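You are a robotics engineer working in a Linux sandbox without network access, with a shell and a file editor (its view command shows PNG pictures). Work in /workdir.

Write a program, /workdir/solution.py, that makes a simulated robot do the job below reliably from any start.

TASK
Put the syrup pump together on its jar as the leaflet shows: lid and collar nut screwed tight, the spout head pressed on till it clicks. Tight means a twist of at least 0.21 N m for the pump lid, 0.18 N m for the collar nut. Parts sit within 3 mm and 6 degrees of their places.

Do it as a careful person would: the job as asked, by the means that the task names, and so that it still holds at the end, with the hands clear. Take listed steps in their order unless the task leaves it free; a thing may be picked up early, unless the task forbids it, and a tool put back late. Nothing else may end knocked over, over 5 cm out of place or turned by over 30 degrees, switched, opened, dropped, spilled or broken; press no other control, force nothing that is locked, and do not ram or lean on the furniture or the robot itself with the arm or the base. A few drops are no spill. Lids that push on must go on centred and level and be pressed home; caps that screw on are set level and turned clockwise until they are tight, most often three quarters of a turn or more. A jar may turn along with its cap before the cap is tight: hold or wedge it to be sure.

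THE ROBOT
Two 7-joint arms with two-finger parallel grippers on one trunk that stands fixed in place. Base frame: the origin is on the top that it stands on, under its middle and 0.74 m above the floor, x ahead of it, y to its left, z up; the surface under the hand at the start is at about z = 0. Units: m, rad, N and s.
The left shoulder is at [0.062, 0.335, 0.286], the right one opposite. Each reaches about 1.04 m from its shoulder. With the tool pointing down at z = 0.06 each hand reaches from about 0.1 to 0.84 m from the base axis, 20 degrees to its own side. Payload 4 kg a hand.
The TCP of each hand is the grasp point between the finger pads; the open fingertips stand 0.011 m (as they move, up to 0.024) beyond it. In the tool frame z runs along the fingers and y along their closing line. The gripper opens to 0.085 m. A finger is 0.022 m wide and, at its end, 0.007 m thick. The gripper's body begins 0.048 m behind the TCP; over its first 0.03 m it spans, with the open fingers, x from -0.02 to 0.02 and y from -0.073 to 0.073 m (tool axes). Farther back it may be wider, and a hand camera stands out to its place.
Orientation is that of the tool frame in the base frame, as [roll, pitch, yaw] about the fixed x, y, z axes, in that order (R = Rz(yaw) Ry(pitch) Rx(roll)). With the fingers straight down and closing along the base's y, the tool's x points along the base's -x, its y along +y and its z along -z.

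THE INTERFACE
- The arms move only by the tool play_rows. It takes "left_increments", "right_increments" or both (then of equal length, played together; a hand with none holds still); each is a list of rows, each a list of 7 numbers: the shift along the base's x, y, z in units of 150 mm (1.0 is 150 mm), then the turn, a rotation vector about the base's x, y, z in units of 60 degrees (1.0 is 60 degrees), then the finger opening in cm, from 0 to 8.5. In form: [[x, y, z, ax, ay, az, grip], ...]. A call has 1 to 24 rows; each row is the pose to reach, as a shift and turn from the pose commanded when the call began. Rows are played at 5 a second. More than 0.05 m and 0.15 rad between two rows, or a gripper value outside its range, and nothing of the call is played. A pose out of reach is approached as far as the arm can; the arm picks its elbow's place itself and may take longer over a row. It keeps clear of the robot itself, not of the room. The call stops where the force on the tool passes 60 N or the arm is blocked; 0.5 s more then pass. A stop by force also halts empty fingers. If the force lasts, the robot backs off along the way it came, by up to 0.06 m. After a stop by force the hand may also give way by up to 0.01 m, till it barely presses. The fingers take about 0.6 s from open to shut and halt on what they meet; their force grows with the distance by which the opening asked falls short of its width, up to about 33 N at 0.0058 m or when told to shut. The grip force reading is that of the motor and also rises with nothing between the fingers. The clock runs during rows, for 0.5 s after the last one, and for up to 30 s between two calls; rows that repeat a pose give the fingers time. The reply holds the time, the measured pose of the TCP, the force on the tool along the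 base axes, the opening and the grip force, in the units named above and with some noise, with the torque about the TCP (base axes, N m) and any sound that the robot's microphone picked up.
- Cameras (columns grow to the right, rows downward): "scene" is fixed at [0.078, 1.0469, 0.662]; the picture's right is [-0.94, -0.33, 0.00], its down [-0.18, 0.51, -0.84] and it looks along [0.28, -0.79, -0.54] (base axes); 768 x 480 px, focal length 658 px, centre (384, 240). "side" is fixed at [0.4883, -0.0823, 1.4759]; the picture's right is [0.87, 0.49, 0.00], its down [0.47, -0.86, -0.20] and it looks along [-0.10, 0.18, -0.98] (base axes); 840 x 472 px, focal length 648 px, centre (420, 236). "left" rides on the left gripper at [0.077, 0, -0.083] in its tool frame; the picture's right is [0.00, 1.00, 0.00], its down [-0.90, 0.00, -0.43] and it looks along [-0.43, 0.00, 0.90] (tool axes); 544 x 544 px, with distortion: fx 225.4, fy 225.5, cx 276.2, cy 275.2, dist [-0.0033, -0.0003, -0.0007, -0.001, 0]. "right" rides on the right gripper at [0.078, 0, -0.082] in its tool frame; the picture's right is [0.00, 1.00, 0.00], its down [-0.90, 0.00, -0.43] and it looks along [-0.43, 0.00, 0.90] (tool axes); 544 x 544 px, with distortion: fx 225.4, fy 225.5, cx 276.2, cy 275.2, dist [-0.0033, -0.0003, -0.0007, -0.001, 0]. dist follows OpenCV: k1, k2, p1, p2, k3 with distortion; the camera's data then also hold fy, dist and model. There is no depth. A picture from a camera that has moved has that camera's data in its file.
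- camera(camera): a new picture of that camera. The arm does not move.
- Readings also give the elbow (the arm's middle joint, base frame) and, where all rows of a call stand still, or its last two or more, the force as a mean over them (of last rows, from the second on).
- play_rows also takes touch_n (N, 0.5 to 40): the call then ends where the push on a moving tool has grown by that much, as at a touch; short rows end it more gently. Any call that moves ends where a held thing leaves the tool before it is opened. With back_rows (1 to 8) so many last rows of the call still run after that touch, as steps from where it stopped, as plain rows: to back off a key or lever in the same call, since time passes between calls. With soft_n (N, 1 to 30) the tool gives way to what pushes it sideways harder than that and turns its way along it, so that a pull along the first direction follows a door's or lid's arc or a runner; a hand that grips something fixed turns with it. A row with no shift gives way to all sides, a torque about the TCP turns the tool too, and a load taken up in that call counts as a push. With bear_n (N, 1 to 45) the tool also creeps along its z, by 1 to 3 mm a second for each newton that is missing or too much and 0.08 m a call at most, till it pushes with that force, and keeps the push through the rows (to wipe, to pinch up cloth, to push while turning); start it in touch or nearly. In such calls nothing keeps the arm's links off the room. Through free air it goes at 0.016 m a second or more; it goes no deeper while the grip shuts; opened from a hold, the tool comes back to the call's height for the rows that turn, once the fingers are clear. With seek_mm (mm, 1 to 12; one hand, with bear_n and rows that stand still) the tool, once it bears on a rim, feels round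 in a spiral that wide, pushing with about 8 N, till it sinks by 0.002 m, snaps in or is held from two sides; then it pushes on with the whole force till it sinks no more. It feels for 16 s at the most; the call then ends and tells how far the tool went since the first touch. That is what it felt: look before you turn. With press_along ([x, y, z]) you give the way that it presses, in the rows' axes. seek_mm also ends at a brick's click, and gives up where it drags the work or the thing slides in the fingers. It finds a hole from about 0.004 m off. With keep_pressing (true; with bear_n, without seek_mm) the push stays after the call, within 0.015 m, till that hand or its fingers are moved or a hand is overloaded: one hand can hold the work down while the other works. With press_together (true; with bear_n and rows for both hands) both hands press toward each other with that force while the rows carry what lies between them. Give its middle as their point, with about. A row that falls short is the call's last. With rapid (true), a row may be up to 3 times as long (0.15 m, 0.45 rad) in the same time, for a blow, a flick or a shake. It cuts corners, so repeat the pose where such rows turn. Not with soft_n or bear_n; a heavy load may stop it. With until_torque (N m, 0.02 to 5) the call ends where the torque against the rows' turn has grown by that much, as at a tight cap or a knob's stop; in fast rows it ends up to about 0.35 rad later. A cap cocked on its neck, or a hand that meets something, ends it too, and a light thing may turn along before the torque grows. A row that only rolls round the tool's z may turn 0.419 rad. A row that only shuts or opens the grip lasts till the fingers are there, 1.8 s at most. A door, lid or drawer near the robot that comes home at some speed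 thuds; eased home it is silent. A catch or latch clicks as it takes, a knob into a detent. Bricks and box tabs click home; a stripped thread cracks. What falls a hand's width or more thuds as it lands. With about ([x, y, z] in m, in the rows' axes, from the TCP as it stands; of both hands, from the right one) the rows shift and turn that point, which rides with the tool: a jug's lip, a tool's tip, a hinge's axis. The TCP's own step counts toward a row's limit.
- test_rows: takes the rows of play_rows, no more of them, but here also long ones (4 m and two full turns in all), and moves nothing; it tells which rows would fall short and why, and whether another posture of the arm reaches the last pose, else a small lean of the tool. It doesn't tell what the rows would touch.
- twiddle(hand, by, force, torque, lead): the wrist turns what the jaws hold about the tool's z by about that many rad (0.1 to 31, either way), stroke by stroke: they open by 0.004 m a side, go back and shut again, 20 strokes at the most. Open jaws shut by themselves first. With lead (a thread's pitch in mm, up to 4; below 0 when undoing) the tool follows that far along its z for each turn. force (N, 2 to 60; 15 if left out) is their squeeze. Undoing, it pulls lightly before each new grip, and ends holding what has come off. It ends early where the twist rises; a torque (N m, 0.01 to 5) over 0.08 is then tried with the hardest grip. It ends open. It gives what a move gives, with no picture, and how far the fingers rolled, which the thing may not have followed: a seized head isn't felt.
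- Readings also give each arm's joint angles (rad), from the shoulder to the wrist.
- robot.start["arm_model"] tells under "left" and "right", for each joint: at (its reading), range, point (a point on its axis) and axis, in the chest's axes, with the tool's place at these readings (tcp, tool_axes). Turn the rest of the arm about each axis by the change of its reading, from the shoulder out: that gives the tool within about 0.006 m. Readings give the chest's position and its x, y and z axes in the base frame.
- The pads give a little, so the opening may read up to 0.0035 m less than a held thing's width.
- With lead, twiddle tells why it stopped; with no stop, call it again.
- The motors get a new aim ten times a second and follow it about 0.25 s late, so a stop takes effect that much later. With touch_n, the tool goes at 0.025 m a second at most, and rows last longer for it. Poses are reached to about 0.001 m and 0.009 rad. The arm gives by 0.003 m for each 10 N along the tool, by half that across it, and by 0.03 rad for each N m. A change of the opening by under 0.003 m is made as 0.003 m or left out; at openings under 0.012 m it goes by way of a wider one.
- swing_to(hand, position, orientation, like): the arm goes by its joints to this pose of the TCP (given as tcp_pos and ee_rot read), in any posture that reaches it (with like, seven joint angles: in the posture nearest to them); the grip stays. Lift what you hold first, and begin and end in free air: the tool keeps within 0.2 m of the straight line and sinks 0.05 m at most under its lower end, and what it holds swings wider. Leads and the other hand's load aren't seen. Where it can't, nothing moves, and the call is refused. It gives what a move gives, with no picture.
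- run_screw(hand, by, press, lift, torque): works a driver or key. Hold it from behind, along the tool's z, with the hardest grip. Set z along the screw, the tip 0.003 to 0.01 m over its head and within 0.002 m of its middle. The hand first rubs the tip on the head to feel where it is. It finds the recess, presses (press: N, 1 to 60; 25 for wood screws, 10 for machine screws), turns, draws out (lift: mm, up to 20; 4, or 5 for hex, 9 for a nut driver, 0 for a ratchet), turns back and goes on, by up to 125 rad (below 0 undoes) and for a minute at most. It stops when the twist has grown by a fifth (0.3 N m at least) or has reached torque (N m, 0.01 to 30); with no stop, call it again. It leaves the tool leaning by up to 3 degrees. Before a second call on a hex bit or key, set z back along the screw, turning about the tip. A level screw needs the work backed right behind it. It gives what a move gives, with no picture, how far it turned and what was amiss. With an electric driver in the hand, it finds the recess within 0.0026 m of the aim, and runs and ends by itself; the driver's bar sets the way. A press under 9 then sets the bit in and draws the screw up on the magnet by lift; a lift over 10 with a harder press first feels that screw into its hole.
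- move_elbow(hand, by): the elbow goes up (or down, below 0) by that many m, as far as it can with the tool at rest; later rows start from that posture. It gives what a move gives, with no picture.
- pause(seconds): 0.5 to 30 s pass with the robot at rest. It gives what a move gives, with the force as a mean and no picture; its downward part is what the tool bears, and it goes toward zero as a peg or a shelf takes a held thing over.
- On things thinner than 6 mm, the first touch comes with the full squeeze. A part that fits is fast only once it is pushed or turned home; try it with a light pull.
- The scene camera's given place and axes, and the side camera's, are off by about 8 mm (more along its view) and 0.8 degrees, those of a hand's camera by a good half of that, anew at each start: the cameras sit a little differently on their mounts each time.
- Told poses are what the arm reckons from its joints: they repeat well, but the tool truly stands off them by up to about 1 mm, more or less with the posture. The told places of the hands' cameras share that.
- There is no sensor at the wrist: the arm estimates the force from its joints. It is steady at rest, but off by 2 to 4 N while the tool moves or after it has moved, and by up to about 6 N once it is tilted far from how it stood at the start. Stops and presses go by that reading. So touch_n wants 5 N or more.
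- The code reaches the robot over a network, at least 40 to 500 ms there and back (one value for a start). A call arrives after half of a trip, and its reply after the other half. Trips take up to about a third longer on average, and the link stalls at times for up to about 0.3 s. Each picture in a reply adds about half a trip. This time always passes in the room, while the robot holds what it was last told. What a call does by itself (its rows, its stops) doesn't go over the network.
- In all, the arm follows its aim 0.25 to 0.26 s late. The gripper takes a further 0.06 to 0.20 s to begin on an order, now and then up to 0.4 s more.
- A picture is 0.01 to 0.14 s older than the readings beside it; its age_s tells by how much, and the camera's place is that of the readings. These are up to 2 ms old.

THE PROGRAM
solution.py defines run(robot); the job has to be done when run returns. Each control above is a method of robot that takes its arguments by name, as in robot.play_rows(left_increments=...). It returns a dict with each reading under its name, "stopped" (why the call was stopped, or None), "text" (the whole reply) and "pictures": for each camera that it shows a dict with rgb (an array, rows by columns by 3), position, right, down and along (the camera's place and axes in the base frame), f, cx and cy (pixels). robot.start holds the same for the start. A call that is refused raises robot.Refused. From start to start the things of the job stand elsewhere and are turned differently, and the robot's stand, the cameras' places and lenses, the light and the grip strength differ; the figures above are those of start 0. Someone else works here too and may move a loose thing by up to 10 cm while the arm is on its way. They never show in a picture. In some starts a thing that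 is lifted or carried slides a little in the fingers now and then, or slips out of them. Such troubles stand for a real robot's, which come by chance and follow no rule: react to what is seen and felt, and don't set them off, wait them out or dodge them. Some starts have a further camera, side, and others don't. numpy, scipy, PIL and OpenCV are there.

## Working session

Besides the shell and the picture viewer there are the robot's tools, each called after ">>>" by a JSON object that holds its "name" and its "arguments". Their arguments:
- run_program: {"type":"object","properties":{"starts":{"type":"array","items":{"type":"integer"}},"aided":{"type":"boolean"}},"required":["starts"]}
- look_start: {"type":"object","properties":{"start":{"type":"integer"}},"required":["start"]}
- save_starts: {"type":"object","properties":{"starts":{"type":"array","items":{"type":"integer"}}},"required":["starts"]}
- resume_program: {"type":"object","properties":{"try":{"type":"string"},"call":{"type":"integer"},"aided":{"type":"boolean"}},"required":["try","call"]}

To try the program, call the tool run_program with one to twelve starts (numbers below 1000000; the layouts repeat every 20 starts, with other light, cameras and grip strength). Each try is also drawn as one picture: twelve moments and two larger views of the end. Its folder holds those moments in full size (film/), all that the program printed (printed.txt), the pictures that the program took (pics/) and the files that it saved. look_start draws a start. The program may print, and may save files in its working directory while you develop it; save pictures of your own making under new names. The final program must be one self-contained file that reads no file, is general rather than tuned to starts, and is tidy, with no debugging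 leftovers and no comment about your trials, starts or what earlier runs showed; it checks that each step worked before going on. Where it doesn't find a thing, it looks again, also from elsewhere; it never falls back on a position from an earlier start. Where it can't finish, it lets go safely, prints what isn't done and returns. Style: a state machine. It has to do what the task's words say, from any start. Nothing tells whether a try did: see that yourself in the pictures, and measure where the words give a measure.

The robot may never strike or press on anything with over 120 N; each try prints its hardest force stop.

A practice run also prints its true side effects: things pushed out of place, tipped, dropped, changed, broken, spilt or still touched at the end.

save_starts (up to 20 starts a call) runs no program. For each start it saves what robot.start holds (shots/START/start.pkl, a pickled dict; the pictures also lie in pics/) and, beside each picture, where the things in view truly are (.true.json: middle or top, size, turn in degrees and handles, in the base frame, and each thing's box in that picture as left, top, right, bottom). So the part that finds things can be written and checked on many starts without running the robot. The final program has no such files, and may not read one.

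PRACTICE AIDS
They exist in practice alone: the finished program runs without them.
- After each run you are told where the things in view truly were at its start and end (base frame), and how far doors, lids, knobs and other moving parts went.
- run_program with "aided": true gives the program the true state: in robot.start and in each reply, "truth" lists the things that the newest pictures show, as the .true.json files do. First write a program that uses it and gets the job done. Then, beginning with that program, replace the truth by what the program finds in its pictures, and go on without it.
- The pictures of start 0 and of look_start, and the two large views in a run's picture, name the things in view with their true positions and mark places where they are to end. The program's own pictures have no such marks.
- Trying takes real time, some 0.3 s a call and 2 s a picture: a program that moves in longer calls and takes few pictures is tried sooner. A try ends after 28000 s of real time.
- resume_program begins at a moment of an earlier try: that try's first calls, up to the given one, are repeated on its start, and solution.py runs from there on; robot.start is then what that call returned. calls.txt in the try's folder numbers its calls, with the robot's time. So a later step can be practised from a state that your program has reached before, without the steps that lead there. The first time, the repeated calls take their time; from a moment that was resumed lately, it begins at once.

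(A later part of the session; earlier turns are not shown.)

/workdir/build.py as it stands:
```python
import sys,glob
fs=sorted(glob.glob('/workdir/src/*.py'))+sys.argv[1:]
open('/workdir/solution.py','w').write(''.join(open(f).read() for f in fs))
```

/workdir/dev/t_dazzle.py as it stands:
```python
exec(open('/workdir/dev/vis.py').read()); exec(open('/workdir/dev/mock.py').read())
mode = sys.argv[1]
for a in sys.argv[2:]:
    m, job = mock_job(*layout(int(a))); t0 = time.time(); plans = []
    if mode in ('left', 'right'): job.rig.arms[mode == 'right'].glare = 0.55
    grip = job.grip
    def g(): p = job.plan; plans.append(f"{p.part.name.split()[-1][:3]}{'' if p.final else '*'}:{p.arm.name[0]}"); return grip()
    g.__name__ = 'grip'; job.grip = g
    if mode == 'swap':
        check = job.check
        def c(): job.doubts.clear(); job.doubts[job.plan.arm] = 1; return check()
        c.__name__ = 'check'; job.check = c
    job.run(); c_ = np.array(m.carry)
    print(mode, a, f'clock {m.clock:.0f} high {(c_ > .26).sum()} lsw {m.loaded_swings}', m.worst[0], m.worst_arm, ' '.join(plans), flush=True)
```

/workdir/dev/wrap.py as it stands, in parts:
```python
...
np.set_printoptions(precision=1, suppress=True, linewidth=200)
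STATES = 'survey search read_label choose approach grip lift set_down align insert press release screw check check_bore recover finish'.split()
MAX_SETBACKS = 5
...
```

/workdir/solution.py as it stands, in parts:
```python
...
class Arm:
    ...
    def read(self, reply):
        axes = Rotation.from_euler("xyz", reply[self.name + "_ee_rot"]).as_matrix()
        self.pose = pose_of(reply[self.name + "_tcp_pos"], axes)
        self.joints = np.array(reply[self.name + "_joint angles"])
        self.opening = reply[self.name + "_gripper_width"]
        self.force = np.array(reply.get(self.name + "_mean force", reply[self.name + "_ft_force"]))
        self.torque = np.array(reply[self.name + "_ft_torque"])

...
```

```bash
cd /workdir && export OMP_NUM_THREADS=1 && time python3 dev/t_dazzle.py swap 18 5 2>&1 | tail -20
```

```text
the pump is put together
swap 18 clock 657 high 0 lsw 0 0.0005 (0.0144, 'align guide bush') lid:l lid:l bar:l bal:l spr:l plu:l bus:l nut:l nut:l rin:l hea*:l hea:l
the pump is put together
swap 5 clock 616 high 0 lsw 0 0.0006 (0.0232, 'approach pump barrel') lid:l lid:l bar:r bal:l spr:l plu:l bus:l nut:l nut:l rin:l hea:l
real	1m20.901s
user	1m19.702s
sys	0m0.633s
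```

```bash
cd /workdir && sed -i "s/check check_bore recover/check check_bore passed recover/" dev/wrap.py && python3 build.py dev/common.py dev/wrap.py && python3 -c "import ast;ast.parse(open('solution.py').read())"
```

```text
(no output)
```

>>> {"name": "run_program", "arguments": {"starts": [196,362,373,3,351,378], "aided": true}}

```text
start 196: the program ran to its end; ended at 654 s after 353 calls; force stops 0; side effects: none; picture: runs/040_start196/film.png
truly, at the start (base frame, m): syrup jar middle [0.371, 0.016, 0.058], turned -86.0 degrees; pump barrel middle [0.473, -0.094, 0.014], turned -161.0 degrees; valve ball middle [0.368, -0.153, 0.007], turned 32.0 degrees; pump spring middle [0.203, -0.202, 0.023], turned 77.0 degrees; pump plunger middle [0.419, -0.251, 0.054], turned -86.0 degrees; guide bush middle [0.176, 0.05, 0.013], turned 151.0 degrees; portion ring middle [0.503, -0.01, 0.008], turned -14.0 degrees; pump lid middle [0.335, 0.231, 0.022], turned 112.0 degrees; collar nut middle [0.227, -0.083, 0.014], turned 43.0 degrees; spout head middle [0.195, 0.419, 0.013], turned 76.0 degrees; drain rack middle [0.417, -0.226, 0.027], turned -86.0 degrees; leaflet middle [0.64, 0.304, 0.133], turned -86.0 degrees
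truly, at the end (base frame, m): syrup jar middle [0.372, 0.016, 0.058], turned -86.0 degrees; pump barrel middle [0.372, 0.017, 0.088], turned 144.0 degrees; valve ball middle [0.372, 0.017, 0.091], turned 80.0 degrees; pump spring middle [0.373, 0.016, 0.109], turned 31.0 degrees; pump plunger middle [0.372, 0.016, 0.177], turned -30.0 degrees; guide bush middle [0.373, 0.017, 0.162], turned 105.0 degrees; portion ring middle [0.372, 0.017, 0.182], turned -10.0 degrees; pump lid middle [0.372, 0.016, 0.127], turned -112.0 degrees; collar nut middle [0.372, 0.016, 0.15], turned 67.0 degrees; spout head middle [0.374, -0.016, 0.223], turned -87.0 degrees
approach: the pump lid is not where it was
the pump is put together

start 362: the program ran to its end; ended at 611 s after 322 calls; force stops 0; side effects: none; picture: runs/040_start362/film.png
truly, at the start (base frame, m): syrup jar middle [0.484, 0.009, 0.058], turned -173.0 degrees; pump barrel middle [0.374, -0.157, 0.014], turned 127.0 degrees; valve ball middle [0.589, -0.192, 0.007], turned -43.0 degrees; pump spring middle [0.42, -0.2, 0.023], turned 19.0 degrees; pump plunger middle [0.216, -0.148, 0.054], turned -172.0 degrees; guide bush middle [0.081, 0.048, 0.013], turned 157.0 degrees; portion ring middle [0.308, -0.01, 0.008], turned 70.0 degrees; pump lid middle [0.725, -0.113, 0.022], turned -83.0 degrees; collar nut middle [0.593, 0.133, 0.014], turned -168.0 degrees; spout head middle [0.756, 0.004, 0.013], turned 1.0 degrees; leaflet middle [0.761, -0.334, 0.133], turned -176.0 degrees; drain rack middle [0.241, -0.144, 0.027], turned -172.0 degrees
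truly, at the end (base frame, m): syrup jar middle [0.485, 0.01, 0.058], turned -174.0 degrees; pump barrel middle [0.485, 0.01, 0.088], turned 83.0 degrees; valve ball middle [0.485, 0.01, 0.091], turned 47.0 degrees; pump spring middle [0.484, 0.01, 0.109], turned 84.0 degrees; pump plunger middle [0.485, 0.01, 0.177], turned -103.0 degrees; guide bush middle [0.485, 0.01, 0.162], turned -173.0 degrees; portion ring middle [0.485, 0.01, 0.182], turned 101.0 degrees; pump lid middle [0.485, 0.01, 0.127], turned 138.0 degrees; collar nut middle [0.485, 0.01, 0.15], turned 162.0 degrees; spout head middle [0.453, 0.006, 0.223], turned -174.0 degrees
the pump is put together

start 373: the program ran to its end; ended at 627 s after 332 calls; force stops 0; side effects: none; picture: runs/040_start373/film.png
truly, at the start (base frame, m): syrup jar middle [0.531, 0.027, 0.058], turned 167.0 degrees; pump barrel middle [0.376, -0.184, 0.014], turned -140.0 degrees; valve ball middle [0.24, -0.05, 0.007], turned 110.0 degrees; pump spring middle [0.317, 0.079, 0.023], turned -89.0 degrees; pump plunger middle [0.176, -0.153, 0.054], turned -170.0 degrees; guide bush middle [0.442, -0.187, 0.013], turned -39.0 degrees; portion ring middle [0.37, 0.022, 0.008], turned -17.0 degrees; pump lid middle [0.745, -0.063, 0.022], turned 95.0 degrees; collar nut middle [0.474, -0.106, 0.014], turned -17.0 degrees; spout head middle [0.674, 0.14, 0.013], turned -97.0 degrees; leaflet middle [0.758, -0.333, 0.133], turned 178.0 degrees; drain rack middle [0.201, -0.149, 0.027], turned -170.0 degrees
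truly, at the end (base frame, m): syrup jar middle [0.531, 0.027, 0.058], turned 167.0 degrees; pump barrel middle [0.531, 0.027, 0.088], turned -119.0 degrees; valve ball middle [0.531, 0.027, 0.092], turned 173.0 degrees; pump spring middle [0.531, 0.028, 0.109], turned -106.0 degrees; pump plunger middle [0.53, 0.028, 0.177], turned 100.0 degrees; guide bush middle [0.531, 0.027, 0.162], turned 21.0 degrees; portion ring middle [0.531, 0.028, 0.182], turned 13.0 degrees; pump lid middle [0.531, 0.027, 0.127], turned -89.0 degrees; collar nut middle [0.531, 0.027, 0.15], turned 10.0 degrees; spout head middle [0.499, 0.035, 0.223], turned 167.0 degrees
the pump is put together

start 3: the program ran to its end; ended at 757 s after 386 calls; force stops 0; side effects: none; picture: runs/040_start3/film.png
truly, at the start (base frame, m): syrup jar middle [0.49, -0.107, 0.058], turned 8.0 degrees; pump barrel middle [0.174, -0.17, 0.014], turned -80.0 degrees; valve ball middle [0.056, -0.125, 0.007], turned -21.0 degrees; pump spring middle [0.48, 0.006, 0.023], turned -69.0 degrees; pump plunger middle [0.171, -0.016, 0.054], turned 160.0 degrees; guide bush middle [0.472, 0.126, 0.013], turned 81.0 degrees; portion ring middle [0.33, 0.127, 0.008], turned 128.0 degrees; pump lid middle [0.7, -0.103, 0.022], turned 31.0 degrees; collar nut middle [0.589, 0.195, 0.014], turned 30.0 degrees; spout head middle [0.83, -0.029, 0.013], turned -75.0 degrees; drain rack middle [0.195, -0.024, 0.027], turned 160.0 degrees
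truly, at the end (base frame, m): syrup jar middle [0.49, -0.106, 0.058], turned 8.0 degrees; pump barrel middle [0.489, -0.107, 0.088], turned -26.0 degrees; pump spring middle [0.489, -0.107, 0.109], turned -101.0 degrees; pump plunger middle [0.49, -0.107, 0.177], turned 82.0 degrees; guide bush middle [0.49, -0.107, 0.162], turned 42.0 degrees; portion ring middle [0.49, -0.107, 0.182], turned 159.0 degrees; pump lid middle [0.49, -0.106, 0.127], turned -120.0 degrees; collar nut middle [0.49, -0.106, 0.15], turned -21.0 degrees; spout head middle [0.521, -0.103, 0.224], turned 7.0 degrees; drain rack middle [0.195, -0.024, 0.027], turned 160.0 degrees
align: a move ended early: stopped in row 5 (left hand): the held thing left the tool; the commanded pose is now the measured one
the pump is put together

start 351: the program ran to its end; ended at 574 s after 321 calls; force stops 0; side effects: none; picture: runs/040_start351/film.png
truly, at the start (base frame, m): syrup jar middle [0.34, 0.076, 0.058], turned -95.0 degrees; pump barrel middle [0.397, -0.227, 0.016], turned 49.0 degrees; valve ball middle [0.246, -0.231, 0.007], turned -121.0 degrees; pump spring middle [0.439, -0.031, 0.023], turned -173.0 degrees; pump plunger middle [0.463, -0.24, 0.054], turned -109.0 degrees; guide bush middle [0.176, -0.007, 0.013], turned 178.0 degrees; portion ring middle [0.333, -0.111, 0.008], turned 120.0 degrees; pump lid middle [0.36, 0.277, 0.022], turned -81.0 degrees; collar nut middle [0.192, 0.115, 0.014], turned 48.0 degrees; spout head middle [0.177, 0.433, 0.013], turned 117.0 degrees; drain rack middle [0.472, -0.217, 0.027], turned -109.0 degrees; leaflet middle [0.591, 0.421, 0.133], turned -95.0 degrees
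truly, at the end (base frame, m): syrup jar middle [0.341, 0.076, 0.058], turned -95.0 degrees; pump barrel middle [0.341, 0.075, 0.088], turned -123.0 degrees; pump plunger middle [0.341, 0.076, 0.177], turned -32.0 degrees; guide bush middle [0.341, 0.076, 0.162], turned -137.0 degrees; portion ring middle [0.341, 0.076, 0.182], turned 105.0 degrees; pump lid middle [0.341, 0.076, 0.127], turned 102.0 degrees; collar nut middle [0.341, 0.076, 0.15], turned 19.0 degrees; spout head middle [0.338, 0.043, 0.223], turned -94.0 degrees
the pump is put together

start 378: the program ran to its end; ended at 567 s after 344 calls; force stops 0; side effects: none; picture: runs/040_start378/film.png
truly, at the start (base frame, m): syrup jar middle [0.372, 0.254, 0.058], turned -96.0 degrees; pump barrel middle [0.3, 0.072, 0.014], turned 151.0 degrees; valve ball middle [0.207, 0.108, 0.007], turned -166.0 degrees; pump spring middle [0.47, -0.113, 0.023], turned 27.0 degrees; pump plunger middle [0.276, -0.156, 0.054], turned -97.0 degrees; guide bush middle [0.414, -0.015, 0.013], turned 87.0 degrees; portion ring middle [0.217, 0.076, 0.008], turned -14.0 degrees; pump lid middle [0.367, 0.44, 0.022], turned 94.0 degrees; collar nut middle [0.176, 0.009, 0.014], turned -116.0 degrees; spout head middle [0.19, 0.355, 0.013], turned 30.0 degrees; leaflet middle [0.609, 0.334, 0.133], turned -103.0 degrees; drain rack middle [0.279, -0.131, 0.027], turned -97.0 degrees
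truly, at the end (base frame, m): syrup jar middle [0.373, 0.254, 0.058], turned -96.0 degrees; pump barrel middle [0.373, 0.253, 0.088], turned 132.0 degrees; valve ball middle [0.373, 0.253, 0.091], turned -131.0 degrees; pump spring middle [0.373, 0.252, 0.109], turned 106.0 degrees; pump plunger middle [0.373, 0.253, 0.177], turned -93.0 degrees; guide bush middle [0.373, 0.253, 0.162], turned 145.0 degrees; portion ring middle [0.373, 0.253, 0.182], turned -16.0 degrees; pump lid middle [0.373, 0.254, 0.127], turned -77.0 degrees; collar nut middle [0.373, 0.254, 0.15], turned -136.0 degrees; spout head middle [0.369, 0.221, 0.224], turned -96.0 degrees; leaflet middle [0.609, 0.334, 0.133], turned -103.0 degrees
the pump is put together
```

```bash
cd /workdir && cat dev/log.sh; for s in 196 362 373 3 351 378; do echo "== $s"; grep -E "on pump|bore|MISSING|NOT THERE|LIES|label|left the tool|not where|search|recover" runs/040_start$s/out.txt | cut -c1-170; done
```

```text
#!/bin/bash
# usage: dev/log.sh run from to  (call numbers)
awk -v a=$2 -v b=$3 '/^#[0-9]/{n=substr($1,2)+0} n>=a && n<=b' /workdir/runs/$1/out.txt | grep -v "^       [a-z]" | sed 's/; the commanded pose.*//; s/the force on the tool changed by as much as was asked/TOUCH/; s/np.float64//g' | cut -c1-${4:-190}
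== 196
      on pump pump lid 0.18 off [-1.   0.2  2.9] lean 0.5 yaw -0.1 err [  35.7 -215.2  113.2] 0.5deg
       leaflet MISSING no truth
      NOT THERE pump lid
approach: the pump lid is not where it was
#31 t=80 recover pump lid
      on pump pump lid 0.19 off [ 0.7 -1.6  2.3] lean 1.6 yaw 0.2 err [  99.4 -232.6  112.7] 1.6deg
       pump lid MISSING no truth
      on pump pump lid 0.14 off [-0.4  0.9  2.4] lean 0.7 yaw -0.0 err [  98.3 -230.7  112.8] 0.7deg
      on pump pump lid 0.99 off [0.  0.  0.1] lean 0.4 yaw 0.0 err [ 1.2 -0.2 -0.4] 0.4deg
      on pump pump lid 0.87 off [-0.1  0.2 -0.2] lean 0.3 yaw -0.0 err [-0.5 -0.  -0.8] 0.3deg
      on pump pump barrel 0.59 off [-0.1 -1.2 -0.5] lean 0.8 yaw -0.0 err [-0.5 -1.9 -0.4] 0.8deg
      on pump pump barrel 0.75 off [-0.4  1.6  0.3] lean 1.1 yaw -0.0 err [-0.1  1.5  0.7] 1.1deg
#161 t=328 check_bore valve ball
      bore 0.87
#182 t=355 check_bore pump spring
      bore 0.13
      on pump pump plunger 0.95 off [0.3 0.2 0.1] lean 0.1 yaw 0.0 err [ 0.6 -0.7  0. ] 0.1deg
      on pump guide bush 1.16 off [ 0.3  0.1 -0.2] lean 0.9 yaw 0.0 err [-0.2 -1.2 -0.7] 0.9deg
      on pump collar nut 0.98 off [-0.2  0.7  0.3] lean 1.1 yaw -0.0 err [ 0.5 -0.2  0.1] 1.1deg
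      on pump collar nut 0.84 off [-0.1 -0.3 -0.4] lean 1.0 yaw -0.0 err [-0.  -0.7 -0.7] 1.0deg
      on pump portion ring 1.19 off [ 0.9 -0.1 -0.5] lean 0.6 yaw 0.0 err [ 0.4 -0.4 -0.5] 0.6deg
#316 t=591 read_label spout head
      label None true -86
      label 273 true -86
      label 273 true -86
      on pump spout head 1.44 off [-0.   0.6  0.6] lean 0.5 yaw 0.3 err [ 0.6 -0.6  1.6] 0.6deg
== 362
      on pump pump lid 0.21 off [ 2.8  1.1 -1.9] lean 3.6 yaw -0.0 err [-239.3  124.7  108.9] 3.6deg
      on pump pump lid 1.11 off [-0.1  0.  -0.2] lean 0.3 yaw -0.0 err [-0.1  0.5 -0.9] 0.3deg
      on pump pump lid 0.99 off [ 0.  -0.   0.1] lean 0.3 yaw -0.0 err [ 1.   1.3 -0.4] 0.3deg
      on pump pump barrel 0.93 off [ 1.1 -0.7  0.3] lean 0.8 yaw 0.0 err [ 1.7  0.2 -0.1] 0.8deg
#131 t=281 check_bore valve ball
      bore 1.63
#152 t=310 check_bore pump spring
      bore 0.25
      on pump pump plunger 0.96 off [ 0.  -0.   0.8] lean 0.3 yaw 0.0 err [-0.4  0.6  0.8] 0.3deg
      on pump guide bush 1.36 off [ 0.  -0.3  0.4] lean 0.7 yaw 0.0 err [-0.5  0.6 -0.1] 0.7deg
      on pump collar nut 0.92 off [0.7 0.  1.1] lean 1.2 yaw 0.0 err [0.2 0.5 0.6] 1.2deg
      on pump collar nut 0.85 off [ 0.1 -0.7  0.3] lean 1.0 yaw -0.0 err [ 0.5  0.6 -0.1] 1.0deg
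      on pump portion ring 1.22 off [0.1 0.4 0.4] lean 0.2 yaw 0.0 err [-0.2  1.2  0.3] 0.2deg
#286 t=552 read_label spout head
      label None true -174
      label 186 true -174
      label 186 true -174
      on pump spout head 1.41 off [-0.   0.1  0.5] lean 0.5 yaw 0.4 err [-0.2  1.5  1.7] 1.5deg
== 373
      on pump pump lid 0.20 off [ 1.4 -1.   2.5] lean 1.5 yaw -0.3 err [-212.9   88.3  112.8] 1.5deg
      on pump pump lid 1.11 off [ 0.  -0.1 -0.3] lean 0.3 yaw 0.0 err [-0.4  0.2 -0.9] 0.3deg
      on pump pump lid 0.98 off [-0.  -0.  -0.2] lean 0.3 yaw -0.0 err [-0.4  0.8 -0.8] 0.3deg
      on pump pump barrel 0.98 off [-0.2 -0.2 -0.2] lean 0.1 yaw -0.0 err [-0.7  1.3 -0.7] 0.1deg
#131 t=262 check_bore valve ball
      bore 1.27
#152 t=293 check_bore pump spring
      bore 0.26
      on pump pump plunger 0.87 off [0.1 0.1 0.8] lean 0.8 yaw 0.0 err [ 0.9 -0.2  0.9] 0.8deg
      on pump guide bush 0.96 off [ 0.2  0.3 -0.6] lean 1.3 yaw 0.0 err [ 0.9 -0.3 -1.1] 1.3deg
      on pump collar nut 0.85 off [-0.4 -0.1  0.3] lean 0.1 yaw -0.0 err [-0.3 -0.1  0.1] 0.1deg
      on pump collar nut 0.83 off [ 0.1 -0.6 -0.2] lean 1.4 yaw 0.0 err [ 0.2  0.3 -0.6] 1.4deg
      on pump portion ring 1.05 off [ 0.3  0.7 -0.3] lean 0.3 yaw 0.0 err [ 0.2 -0.3 -0.2] 0.3deg
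#292 t=558 read_label spout head
      label None true 167
      label None true 167
      label 167 true 167
      label 167 true 167
      on pump spout head 1.31 off [ 0.5 -0.7  0.9] lean 1.8 yaw 0.2 err [-0.   0.4  1.6] 1.7deg
== 3
      on pump pump lid 0.17 off [1.4 1.4 2.6] lean 2.1 yaw 0.2 err [-210.9   -2.   113.4] 2.1deg
      on pump pump lid 1.15 off [-0.1 -0.2 -0.6] lean 0.2 yaw -0.0 err [-0.7  0.4 -1.6] 0.2deg
      on pump pump lid 1.00 off [-0.1  0.1 -0.3] lean 0.2 yaw -0.0 err [-0.7  2.2 -0.8] 0.2deg
   #98 play_rows: heard: thud | stopped in row 5 (left hand): the held thing left the tool; the commanded pose is now the measured one
align: a move ended early: stopped in row 5 (left hand): the held thing left the tool; the commanded pose is now the measured one
#98 t=209 recover pump barrel
      on pump pump barrel 0.43 off [0.3 0.  0. ] lean 0.3 yaw 0.0 err [289.8  29.8  74. ] 86.8deg
      on pump pump barrel 0.89 off [-0.2 -0.1 -0.7] lean 0.2 yaw 0.0 err [-0.7 -0.9 -1.4] 0.2deg
#171 t=363 check_bore valve ball
      bore 1.32
#194 t=398 check_bore pump spring
      bore 0.30
      on pump pump plunger 0.79 off [0.3 0.2 0.5] lean 0.2 yaw 0.0 err [-0.2  0.1  0.4] 0.2deg
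      on pump guide bush 0.89 off [ 0.3  0.3 -0.5] lean 0.5 yaw 0.0 err [ 0.3 -0.9 -0.9] 0.5deg
      on pump collar nut 0.78 off [0.5 0.5 0.6] lean 0.0 yaw 0.0 err [-0.8 -1.4  0.1] 0.0deg
      on pump collar nut 0.85 off [-0.1 -0.5 -0.2] lean 1.0 yaw -0.0 err [-1.2  0.8 -0.6] 1.0deg
      on pump portion ring 1.14 off [-0.1  0.3  0.4] lean 0.3 yaw -0.0 err [-1.5 -2.2  0.4] 0.3deg
#333 t=664 read_label spout head
      label 366 true 8
      label 367 true 8
      on pump spout head 1.28 off [ 0.3 -0.3  0.5] lean 1.3 yaw -0.5 err [-1.4 -0.9  0.5] 3.2deg
== 351
      on pump pump lid 0.23 off [-0.1 -2.2  2.8] lean 1.5 yaw 0.1 err [ -20.  -202.4  113. ] 1.5deg
      on pump pump lid 0.96 off [-0.3  0.2 -0.3] lean 0.2 yaw -0.0 err [ 0.5  0.8 -0.7] 0.2deg
      on pump pump lid 0.97 off [ 0.5 -0.1 -0.5] lean 0.1 yaw 0.0 err [-0.2 -0.6 -1. ] 0.1deg
      on pump pump barrel 1.05 off [ 0.2 -0.4 -0.1] lean 0.3 yaw -0.0 err [-2.8  1.1 -0.5] 0.3deg
#124 t=231 check_bore valve ball
      bore 1.06
#146 t=264 check_bore pump spring
      bore 0.26
      on pump pump plunger 1.03 off [ 0.4  0.1 -0.5] lean 0.2 yaw -0.0 err [-0.4 -0.4 -0.7] 0.2deg
      on pump guide bush 1.10 off [ 0.7 -0.3 -0.3] lean 1.0 yaw 0.0 err [ 0.4  0.4 -0.8] 1.0deg
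      on pump collar nut 0.80 off [-0.2 -0.6  0.2] lean 1.1 yaw -0.0 err [ 0.4 -0.1 -0.3] 1.1deg
      on pump collar nut 0.99 off [-0.4  0.1 -0. ] lean 1.3 yaw -0.0 err [-1.  -0.3 -0.4] 1.3deg
      on pump portion ring 1.18 off [ 0.4  0.5 -1.6] lean 0.5 yaw 0.0 err [-1.2  0.4 -1.7] 0.5deg
#281 t=506 read_label spout head
      label None true -95
      label 266 true -95
      label 266 true -95
      on pump spout head 1.20 off [-0.3  0.3 -0.1] lean 2.0 yaw -0.1 err [-0.3  0.7  0.5] 1.0deg
== 378
      on pump pump lid 0.25 off [-1.6  2.6 -3.6] lean 3.4 yaw 0.2 err [   4.1 -183.9  106.5] 3.4deg
      on pump pump lid 0.83 off [-0.3  0.1 -0.3] lean 0.2 yaw -0.0 err [-0.4 -1.  -0.9] 0.2deg
      on pump pump lid 0.82 off [ 0.4  0.4 -0.8] lean 0.3 yaw 0.0 err [ 0.7  0.  -1.4] 0.3deg
      on pump pump barrel 0.71 off [ 0.1 -0.5 -1.2] lean 0.4 yaw 0.0 err [ 0.4 -0.8 -1.2] 0.4deg
#127 t=223 check_bore valve ball
      bore 1.02
#148 t=250 check_bore pump spring
      bore 0.24
      on pump pump plunger 0.79 off [-0.3 -0.1 -0.1] lean 0.1 yaw -0.0 err [-0.8  0.5 -0.2] 0.1deg
      on pump guide bush 1.14 off [ 0.  -0.1 -0.3] lean 1.1 yaw 0.1 err [-0.7  0.2 -0.9] 1.1deg
      on pump collar nut 0.88 off [0.3 0.1 0.2] lean 0.9 yaw 0.0 err [-0.  -1.1 -0.1] 0.9deg
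      on pump collar nut 0.80 off [ 0.2  0.  -0.3] lean 1.1 yaw 0.0 err [-1.1 -0.7 -0.6] 1.0deg
      on pump portion ring 1.26 off [-0.2 -0.3  0.1] lean 1.3 yaw 0.0 err [-0.1  0.1  0. ] 1.3deg
#289 t=486 read_label spout head
      label None true -96
      label 264 true -96
      label 264 true -96
      on pump spout head 1.31 off [0.9 0.5 0.1] lean 1.2 yaw 0.5 err [-0.6 -0.7 -0.3] 0.6deg
```

View /workdir/runs/040_start196/film.png

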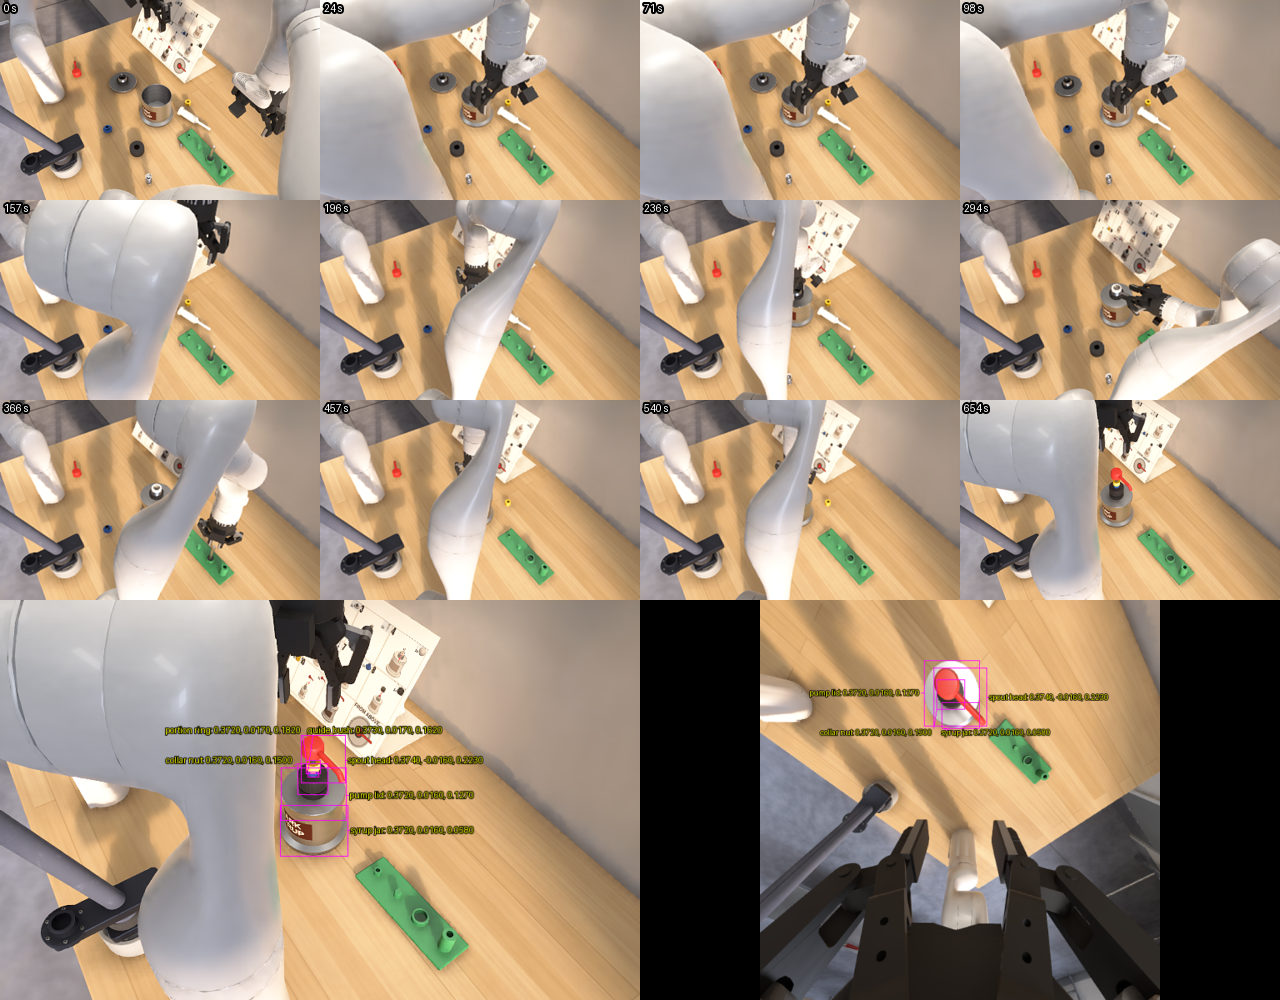

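```bash
cd /workdir && python3 build.py && cp -r src src_035 && md5sum solution.py && python3 -m pyflakes solution.py 2>&1 | head; awk 'length>120' solution.py | wc -l
```

```text
0a44bfb249bf29cf607dc7966494f6ef  solution.py
python3.13: No module named pyflakes
0
```

>>> {"name": "run_program", "arguments": {"starts": [208,209,210,211,212,213,214,215,216,217,218,219]}}

```text
start 208: the program ran to its end; ended at 589 s after 336 calls; force stops 0; side effects: none; picture: runs/041_start208/film.png
truly, at the start (base frame, m): syrup jar middle [0.274, 0.041, 0.058], turned -86.0 degrees; pump barrel middle [0.331, -0.34, 0.014], turned -36.0 degrees; valve ball middle [0.188, -0.103, 0.007], turned -76.0 degrees; pump spring middle [0.561, -0.142, 0.023], turned -16.0 degrees; pump plunger middle [0.329, -0.186, 0.054], turned -88.0 degrees; guide bush middle [0.415, -0.23, 0.013], turned -130.0 degrees; portion ring middle [0.269, -0.288, 0.008], turned 75.0 degrees; pump lid middle [0.332, 0.223, 0.022], turned 6.0 degrees; collar nut middle [0.156, 0.282, 0.014], turned -1.0 degrees; spout head middle [0.503, -0.036, 0.013], turned -59.0 degrees; leaflet middle [0.637, 0.293, 0.133], turned -89.0 degrees; drain rack middle [0.328, -0.161, 0.027], turned -88.0 degrees
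truly, at the end (base frame, m): syrup jar middle [0.274, 0.041, 0.058], turned -86.0 degrees; pump barrel middle [0.274, 0.041, 0.088], turned -143.0 degrees; valve ball middle [0.274, 0.041, 0.091], turned -74.0 degrees; pump spring middle [0.273, 0.041, 0.109], turned -53.0 degrees; pump plunger middle [0.273, 0.041, 0.177], turned -90.0 degrees; guide bush middle [0.273, 0.041, 0.162], turned -130.0 degrees; portion ring middle [0.273, 0.04, 0.182], turned 63.0 degrees; pump lid middle [0.274, 0.041, 0.127], turned -168.0 degrees; collar nut middle [0.274, 0.041, 0.15], turned 43.0 degrees; spout head middle [0.275, 0.009, 0.224], turned -87.0 degrees
the pump is put together

start 209: the program ran to its end; ended at 761 s after 356 calls; force stops 0; side effects: none; picture: runs/041_start209/film.png
truly, at the start (base frame, m): syrup jar middle [0.384, 0.086, 0.058], turned -90.0 degrees; pump barrel middle [0.251, 0.051, 0.014], turned 161.0 degrees; valve ball middle [0.437, -0.016, 0.007], turned 36.0 degrees; pump spring middle [0.281, -0.167, 0.023], turned 126.0 degrees; pump plunger middle [0.428, -0.225, 0.054], turned -78.0 degrees; guide bush middle [0.327, -0.065, 0.013], turned 158.0 degrees; portion ring middle [0.273, -0.229, 0.008], turned 0.0 degrees; pump lid middle [0.411, 0.307, 0.022], turned -22.0 degrees; collar nut middle [0.219, -0.077, 0.014], turned -111.0 degrees; spout head middle [0.251, 0.246, 0.013], turned 159.0 degrees; drain rack middle [0.423, -0.2, 0.027], turned -78.0 degrees; leaflet middle [0.648, 0.344, 0.133], turned -85.0 degrees
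truly, at the end (base frame, m): syrup jar middle [0.382, 0.094, 0.058], turned -91.0 degrees; pump barrel middle [0.383, 0.094, 0.088], turned 87.0 degrees; valve ball middle [0.383, 0.094, 0.091], turned -109.0 degrees; pump spring middle [0.384, 0.093, 0.109], turned 77.0 degrees; pump plunger middle [0.384, 0.094, 0.177], turned -21.0 degrees; guide bush middle [0.383, 0.094, 0.162], turned 127.0 degrees; portion ring middle [0.384, 0.094, 0.182], turned -35.0 degrees; pump lid middle [0.382, 0.094, 0.127], turned 109.0 degrees; collar nut middle [0.382, 0.094, 0.15], turned -171.0 degrees; spout head middle [0.383, 0.062, 0.224], turned -91.0 degrees; drain rack middle [0.423, -0.2, 0.027], turned -78.0 degrees
check: the pump lid is not in its place
the pump is put together

start 210: the program ran to its end; ended at 635 s after 322 calls; force stops 0; side effects: none; picture: runs/041_start210/film.png
truly, at the start (base frame, m): syrup jar middle [0.352, 0.222, 0.058], turned 90.0 degrees; pump barrel middle [0.146, -0.002, 0.014], turned -89.0 degrees; valve ball middle [0.343, -0.238, 0.007], turned 65.0 degrees; pump spring middle [0.18, 0.115, 0.023], turned -78.0 degrees; pump plunger middle [0.309, -0.032, 0.054], turned -105.0 degrees; guide bush middle [0.539, 0.086, 0.013], turned 104.0 degrees; portion ring middle [0.27, -0.157, 0.008], turned -136.0 degrees; pump lid middle [0.347, 0.384, 0.022], turned 83.0 degrees; collar nut middle [0.194, 0.225, 0.014], turned 11.0 degrees; spout head middle [0.152, 0.451, 0.013], turned -132.0 degrees; leaflet middle [0.541, 0.367, 0.133], turned -90.0 degrees; drain rack middle [0.315, -0.007, 0.027], turned -105.0 degrees
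truly, at the end (base frame, m): syrup jar middle [0.352, 0.223, 0.058], turned 91.0 degrees; pump barrel middle [0.351, 0.223, 0.088], turned -12.0 degrees; valve ball middle [0.351, 0.223, 0.091], turned 133.0 degrees; pump spring middle [0.352, 0.223, 0.109], turned -73.0 degrees; pump plunger middle [0.351, 0.223, 0.177], turned -45.0 degrees; guide bush middle [0.351, 0.223, 0.162], turned 148.0 degrees; portion ring middle [0.352, 0.223, 0.182], turned -47.0 degrees; pump lid middle [0.352, 0.223, 0.127], turned -87.0 degrees; collar nut middle [0.352, 0.223, 0.15], turned -18.0 degrees; spout head middle [0.351, 0.255, 0.224], turned 91.0 degrees; leaflet middle [0.541, 0.367, 0.133], turned -90.0 degrees
the pump is put together

start 211: the program ran to its end; ended at 569 s after 329 calls; force stops 0; side effects: none; picture: runs/041_start211/film.png
truly, at the start (base frame, m): syrup jar middle [0.34, 0.076, 0.058], turned -95.0 degrees; pump barrel middle [0.397, -0.227, 0.016], turned 49.0 degrees; valve ball middle [0.246, -0.231, 0.007], turned -121.0 degrees; pump spring middle [0.439, -0.031, 0.023], turned -173.0 degrees; pump plunger middle [0.463, -0.24, 0.054], turned -109.0 degrees; guide bush middle [0.176, -0.007, 0.013], turned 178.0 degrees; portion ring middle [0.333, -0.111, 0.008], turned 120.0 degrees; pump lid middle [0.36, 0.278, 0.022], turned -81.0 degrees; collar nut middle [0.192, 0.116, 0.014], turned 48.0 degrees; spout head middle [0.177, 0.433, 0.013], turned 117.0 degrees; drain rack middle [0.472, -0.217, 0.027], turned -109.0 degrees; leaflet middle [0.591, 0.422, 0.133], turned -95.0 degrees
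truly, at the end (base frame, m): syrup jar middle [0.34, 0.076, 0.058], turned -95.0 degrees; pump barrel middle [0.34, 0.076, 0.088], turned -121.0 degrees; valve ball middle [0.34, 0.076, 0.091], turned -42.0 degrees; pump spring middle [0.339, 0.076, 0.109], turned -151.0 degrees; pump plunger middle [0.339, 0.076, 0.177], turned -30.0 degrees; guide bush middle [0.34, 0.076, 0.162], turned 178.0 degrees; portion ring middle [0.339, 0.076, 0.182], turned 104.0 degrees; pump lid middle [0.34, 0.076, 0.127], turned 96.0 degrees; collar nut middle [0.34, 0.076, 0.15], turned 21.0 degrees; spout head middle [0.337, 0.044, 0.223], turned -95.0 degrees
the pump is put together

start 212: the program ran to its end; ended at 773 s after 387 calls; force stops 0; side effects: none; picture: runs/041_start212/film.png
truly, at the start (base frame, m): syrup jar middle [0.448, -0.124, 0.058], turned 80.0 degrees; pump barrel middle [0.257, -0.122, 0.016], turned -2.0 degrees; valve ball middle [0.247, -0.03, 0.015], turned 36.0 degrees; pump spring middle [0.392, 0.19, 0.023], turned -53.0 degrees; pump plunger middle [0.225, -0.08, 0.054], turned -144.0 degrees; guide bush middle [0.621, -0.039, 0.013], turned -103.0 degrees; portion ring middle [0.517, 0.127, 0.008], turned 164.0 degrees; pump lid middle [0.736, -0.102, 0.022], turned 69.0 degrees; collar nut middle [0.421, 0.04, 0.014], turned -56.0 degrees; spout head middle [0.549, 0.219, 0.013], turned 13.0 degrees; leaflet middle [0.623, -0.339, 0.133], turned -177.0 degrees; drain rack middle [0.245, -0.065, 0.027], turned -144.0 degrees
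truly, at the end (base frame, m): syrup jar middle [0.449, -0.121, 0.058], turned 79.0 degrees; pump barrel middle [0.45, -0.121, 0.088], turned 48.0 degrees; valve ball middle [0.45, -0.121, 0.091], turned -77.0 degrees; pump spring middle [0.451, -0.121, 0.109], turned -26.0 degrees; pump plunger middle [0.45, -0.121, 0.177], turned -147.0 degrees; guide bush middle [0.45, -0.121, 0.162], turned -76.0 degrees; portion ring middle [0.45, -0.121, 0.182], turned 100.0 degrees; pump lid middle [0.449, -0.121, 0.127], turned -98.0 degrees; collar nut middle [0.449, -0.121, 0.15], turned -83.0 degrees; spout head middle [0.456, -0.089, 0.223], turned 79.0 degrees
lift: a move ended early: stopped in row 1 (right hand): the held thing left the tool; the commanded pose is now the measured one
the pump is put together

start 213: the program ran to its end; ended at 682 s after 335 calls; force stops 0; side effects: none; picture: runs/041_start213/film.png
truly, at the start (base frame, m): syrup jar middle [0.531, 0.027, 0.058], turned 167.0 degrees; pump barrel middle [0.376, -0.184, 0.014], turned -140.0 degrees; valve ball middle [0.24, -0.05, 0.007], turned 110.0 degrees; pump spring middle [0.317, 0.079, 0.023], turned -89.0 degrees; pump plunger middle [0.176, -0.153, 0.054], turned -170.0 degrees; guide bush middle [0.442, -0.187, 0.013], turned -39.0 degrees; portion ring middle [0.37, 0.022, 0.008], turned -17.0 degrees; pump lid middle [0.745, -0.063, 0.022], turned 95.0 degrees; collar nut middle [0.474, -0.106, 0.014], turned -17.0 degrees; spout head middle [0.674, 0.14, 0.013], turned -97.0 degrees; drain rack middle [0.201, -0.149, 0.027], turned -170.0 degrees; leaflet middle [0.758, -0.333, 0.133], turned 178.0 degrees
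truly, at the end (base frame, m): syrup jar middle [0.531, 0.026, 0.058], turned 167.0 degrees; pump barrel middle [0.53, 0.026, 0.088], turned -124.0 degrees; pump spring middle [0.531, 0.027, 0.109], turned -113.0 degrees; pump plunger middle [0.53, 0.027, 0.177], turned -105.0 degrees; guide bush middle [0.53, 0.027, 0.162], turned 20.0 degrees; portion ring middle [0.53, 0.027, 0.182], turned -46.0 degrees; pump lid middle [0.531, 0.026, 0.127], turned -55.0 degrees; collar nut middle [0.531, 0.026, 0.15], turned 22.0 degrees; spout head middle [0.498, 0.034, 0.223], turned 168.0 degrees
the pump is put together

start 214: the program ran to its end; ended at 674 s after 323 calls; force stops 0; side effects: none; picture: runs/041_start214/film.png
truly, at the start (base frame, m): syrup jar middle [0.171, 0.081, 0.058], turned 98.0 degrees; pump barrel middle [0.482, -0.011, 0.014], turned -170.0 degrees; valve ball middle [0.192, -0.025, 0.007], turned -128.0 degrees; pump spring middle [0.201, -0.107, 0.023], turned -161.0 degrees; pump plunger middle [0.451, -0.096, 0.054], turned -57.0 degrees; guide bush middle [0.273, -0.215, 0.013], turned 63.0 degrees; portion ring middle [0.44, -0.241, 0.008], turned 176.0 degrees; pump lid middle [0.337, 0.393, 0.022], turned 157.0 degrees; collar nut middle [0.205, 0.235, 0.014], turned 26.0 degrees; spout head middle [0.295, 0.18, 0.013], turned 101.0 degrees; drain rack middle [0.438, -0.074, 0.027], turned -57.0 degrees; leaflet middle [0.636, 0.44, 0.133], turned -92.0 degrees
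truly, at the end (base frame, m): syrup jar middle [0.171, 0.08, 0.058], turned 98.0 degrees; pump barrel middle [0.171, 0.079, 0.088], turned -109.0 degrees; pump spring middle [0.172, 0.08, 0.109], turned 162.0 degrees; pump plunger middle [0.171, 0.079, 0.177], turned -31.0 degrees; guide bush middle [0.171, 0.079, 0.162], turned 62.0 degrees; portion ring middle [0.171, 0.079, 0.182], turned 116.0 degrees; pump lid middle [0.171, 0.08, 0.127], turned -68.0 degrees; collar nut middle [0.171, 0.08, 0.15], turned 36.0 degrees; spout head middle [0.167, 0.111, 0.224], turned 96.0 degrees
the pump is put together

start 215: the program ran to its end; ended at 818 s after 408 calls; force stops 0; side effects: none; picture: runs/041_start215/film.png
truly, at the start (base frame, m): syrup jar middle [0.265, 0.141, 0.058], turned 114.0 degrees; pump barrel middle [0.275, -0.241, 0.014], turned -91.0 degrees; valve ball middle [0.239, -0.18, 0.007], turned 149.0 degrees; pump spring middle [0.254, 0.005, 0.023], turned 11.0 degrees; pump plunger middle [0.347, -0.146, 0.054], turned -91.0 degrees; guide bush middle [0.425, 0.015, 0.013], turned 78.0 degrees; portion ring middle [0.21, -0.059, 0.008], turned -70.0 degrees; pump lid middle [0.319, 0.351, 0.022], turned -107.0 degrees; collar nut middle [0.114, 0.129, 0.014], turned 116.0 degrees; spout head middle [0.177, 0.345, 0.013], turned 32.0 degrees; leaflet middle [0.546, 0.347, 0.133], turned -87.0 degrees; drain rack middle [0.348, -0.121, 0.027], turned -91.0 degrees
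truly, at the end (base frame, m): syrup jar middle [0.265, 0.141, 0.058], turned 114.0 degrees; pump barrel middle [0.266, 0.14, 0.088], turned -148.0 degrees; valve ball middle [0.266, 0.14, 0.091], turned 64.0 degrees; pump spring middle [0.266, 0.14, 0.109], turned 60.0 degrees; pump plunger middle [0.265, 0.14, 0.177], turned -34.0 degrees; guide bush middle [0.265, 0.14, 0.162], turned 45.0 degrees; portion ring middle [0.265, 0.14, 0.182], turned -2.0 degrees; pump lid middle [0.265, 0.141, 0.127], turned 79.0 degrees; collar nut middle [0.265, 0.141, 0.15], turned 92.0 degrees; spout head middle [0.252, 0.17, 0.223], turned 114.0 degrees
set_down: a move ended early: stopped in row 7 (right hand): the held thing left the tool; the commanded pose is now the measured one
approach: the guide bush is not where it was
the pump is put together

start 216: the program ran to its end; ended at 651 s after 362 calls; force stops 0; side effects: none; picture: runs/041_start216/film.png
truly, at the start (base frame, m): syrup jar middle [0.371, 0.016, 0.058], turned -86.0 degrees; pump barrel middle [0.473, -0.094, 0.014], turned -161.0 degrees; valve ball middle [0.368, -0.153, 0.007], turned 32.0 degrees; pump spring middle [0.203, -0.202, 0.023], turned 77.0 degrees; pump plunger middle [0.419, -0.251, 0.054], turned -86.0 degrees; guide bush middle [0.176, 0.05, 0.013], turned 151.0 degrees; portion ring middle [0.503, -0.01, 0.008], turned -14.0 degrees; pump lid middle [0.335, 0.231, 0.022], turned 112.0 degrees; collar nut middle [0.227, -0.083, 0.014], turned 43.0 degrees; spout head middle [0.195, 0.419, 0.013], turned 76.0 degrees; drain rack middle [0.417, -0.226, 0.027], turned -86.0 degrees; leaflet middle [0.64, 0.304, 0.133], turned -86.0 degrees
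truly, at the end (base frame, m): syrup jar middle [0.372, 0.016, 0.058], turned -86.0 degrees; pump barrel middle [0.372, 0.016, 0.088], turned -51.0 degrees; valve ball middle [0.372, 0.016, 0.091], turned 19.0 degrees; pump spring middle [0.373, 0.016, 0.109], turned 9.0 degrees; pump plunger middle [0.371, 0.016, 0.177], turned -12.0 degrees; guide bush middle [0.372, 0.016, 0.162], turned -165.0 degrees; portion ring middle [0.372, 0.016, 0.182], turned 12.0 degrees; pump lid middle [0.372, 0.016, 0.127], turned -52.0 degrees; collar nut middle [0.372, 0.016, 0.15], turned 64.0 degrees; spout head middle [0.374, -0.016, 0.223], turned -86.0 degrees
approach: the pump lid is not where it was
the pump is put together

start 217: the program ran to its end; ended at 634 s after 338 calls; force stops 0; side effects: none; picture: runs/041_start217/film.png
truly, at the start (base frame, m): syrup jar middle [0.471, 0.139, 0.058], turned 170.0 degrees; pump barrel middle [0.327, 0.178, 0.014], turned -39.0 degrees; valve ball middle [0.473, -0.045, 0.007], turned 117.0 degrees; pump spring middle [0.153, -0.007, 0.023], turned -78.0 degrees; pump plunger middle [0.366, -0.095, 0.054], turned -92.0 degrees; guide bush middle [0.168, -0.082, 0.013], turned -132.0 degrees; portion ring middle [0.226, -0.177, 0.008], turned -40.0 degrees; pump lid middle [0.397, 0.358, 0.022], turned -95.0 degrees; collar nut middle [0.278, 0.318, 0.014], turned 55.0 degrees; spout head middle [0.092, 0.442, 0.013], turned 165.0 degrees; drain rack middle [0.367, -0.07, 0.027], turned -92.0 degrees; leaflet middle [0.615, 0.511, 0.133], turned -92.0 degrees
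truly, at the end (base frame, m): syrup jar middle [0.471, 0.139, 0.058], turned 170.0 degrees; pump barrel middle [0.47, 0.139, 0.088], turned -36.0 degrees; pump spring middle [0.47, 0.138, 0.109], turned -66.0 degrees; pump plunger middle [0.47, 0.139, 0.177], turned -15.0 degrees; guide bush middle [0.47, 0.138, 0.162], turned -48.0 degrees; portion ring middle [0.47, 0.139, 0.182], turned 48.0 degrees; pump lid middle [0.471, 0.139, 0.127], turned 85.0 degrees; collar nut middle [0.471, 0.139, 0.15], turned 79.0 degrees; spout head middle [0.438, 0.144, 0.223], turned 171.0 degrees
the pump is put together

start 218: the program ran to its end; ended at 597 s after 340 calls; force stops 0; side effects: none; picture: runs/041_start218/film.png
truly, at the start (base frame, m): syrup jar middle [0.373, 0.254, 0.058], turned -96.0 degrees; pump barrel middle [0.3, 0.072, 0.014], turned 151.0 degrees; valve ball middle [0.207, 0.108, 0.007], turned -166.0 degrees; pump spring middle [0.47, -0.113, 0.023], turned 27.0 degrees; pump plunger middle [0.276, -0.156, 0.054], turned -97.0 degrees; guide bush middle [0.414, -0.015, 0.013], turned 87.0 degrees; portion ring middle [0.217, 0.076, 0.008], turned -14.0 degrees; pump lid middle [0.367, 0.44, 0.022], turned 94.0 degrees; collar nut middle [0.176, 0.009, 0.014], turned -116.0 degrees; spout head middle [0.19, 0.355, 0.013], turned 30.0 degrees; leaflet middle [0.609, 0.334, 0.133], turned -103.0 degrees; drain rack middle [0.279, -0.131, 0.027], turned -97.0 degrees
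truly, at the end (base frame, m): syrup jar middle [0.373, 0.254, 0.058], turned -97.0 degrees; pump barrel middle [0.374, 0.254, 0.088], turned 150.0 degrees; valve ball middle [0.374, 0.254, 0.091], turned -115.0 degrees; pump spring middle [0.374, 0.253, 0.109], turned 108.0 degrees; pump plunger middle [0.374, 0.254, 0.177], turned -1.0 degrees; guide bush middle [0.374, 0.254, 0.162], turned 145.0 degrees; portion ring middle [0.374, 0.254, 0.182], turned -11.0 degrees; pump lid middle [0.373, 0.254, 0.127], turned -85.0 degrees; collar nut middle [0.373, 0.254, 0.15], turned -144.0 degrees; spout head middle [0.37, 0.222, 0.224], turned -96.0 degrees
the pump is put together

start 219: the program ran to its end; ended at 588 s after 319 calls; force stops 0; side effects: none; picture: runs/041_start219/film.png
truly, at the start (base frame, m): syrup jar middle [0.291, 0.055, 0.058], turned 89.0 degrees; pump barrel middle [0.388, -0.062, 0.016], turned 171.0 degrees; valve ball middle [0.381, 0.043, 0.007], turned -34.0 degrees; pump spring middle [0.187, -0.032, 0.023], turned -119.0 degrees; pump plunger middle [0.35, -0.24, 0.054], turned -90.0 degrees; guide bush middle [0.135, -0.164, 0.013], turned 151.0 degrees; portion ring middle [0.547, -0.103, 0.008], turned -63.0 degrees; pump lid middle [0.293, 0.239, 0.022], turned 72.0 degrees; collar nut middle [0.133, 0.062, 0.014], turned 140.0 degrees; spout head middle [0.028, 0.222, 0.013], turned -149.0 degrees; leaflet middle [0.576, 0.237, 0.133], turned -80.0 degrees; drain rack middle [0.35, -0.215, 0.027], turned -90.0 degrees
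truly, at the end (base frame, m): syrup jar middle [0.291, 0.055, 0.058], turned 89.0 degrees; pump barrel middle [0.291, 0.055, 0.088], turned 105.0 degrees; pump spring middle [0.29, 0.056, 0.109], turned -109.0 degrees; pump plunger middle [0.29, 0.055, 0.177], turned -94.0 degrees; guide bush middle [0.29, 0.055, 0.162], turned 89.0 degrees; portion ring middle [0.291, 0.056, 0.182], turned -93.0 degrees; pump lid middle [0.291, 0.055, 0.127], turned -102.0 degrees; collar nut middle [0.291, 0.055, 0.15], turned 167.0 degrees; spout head middle [0.291, 0.087, 0.224], turned 88.0 degrees
the pump is put together
```

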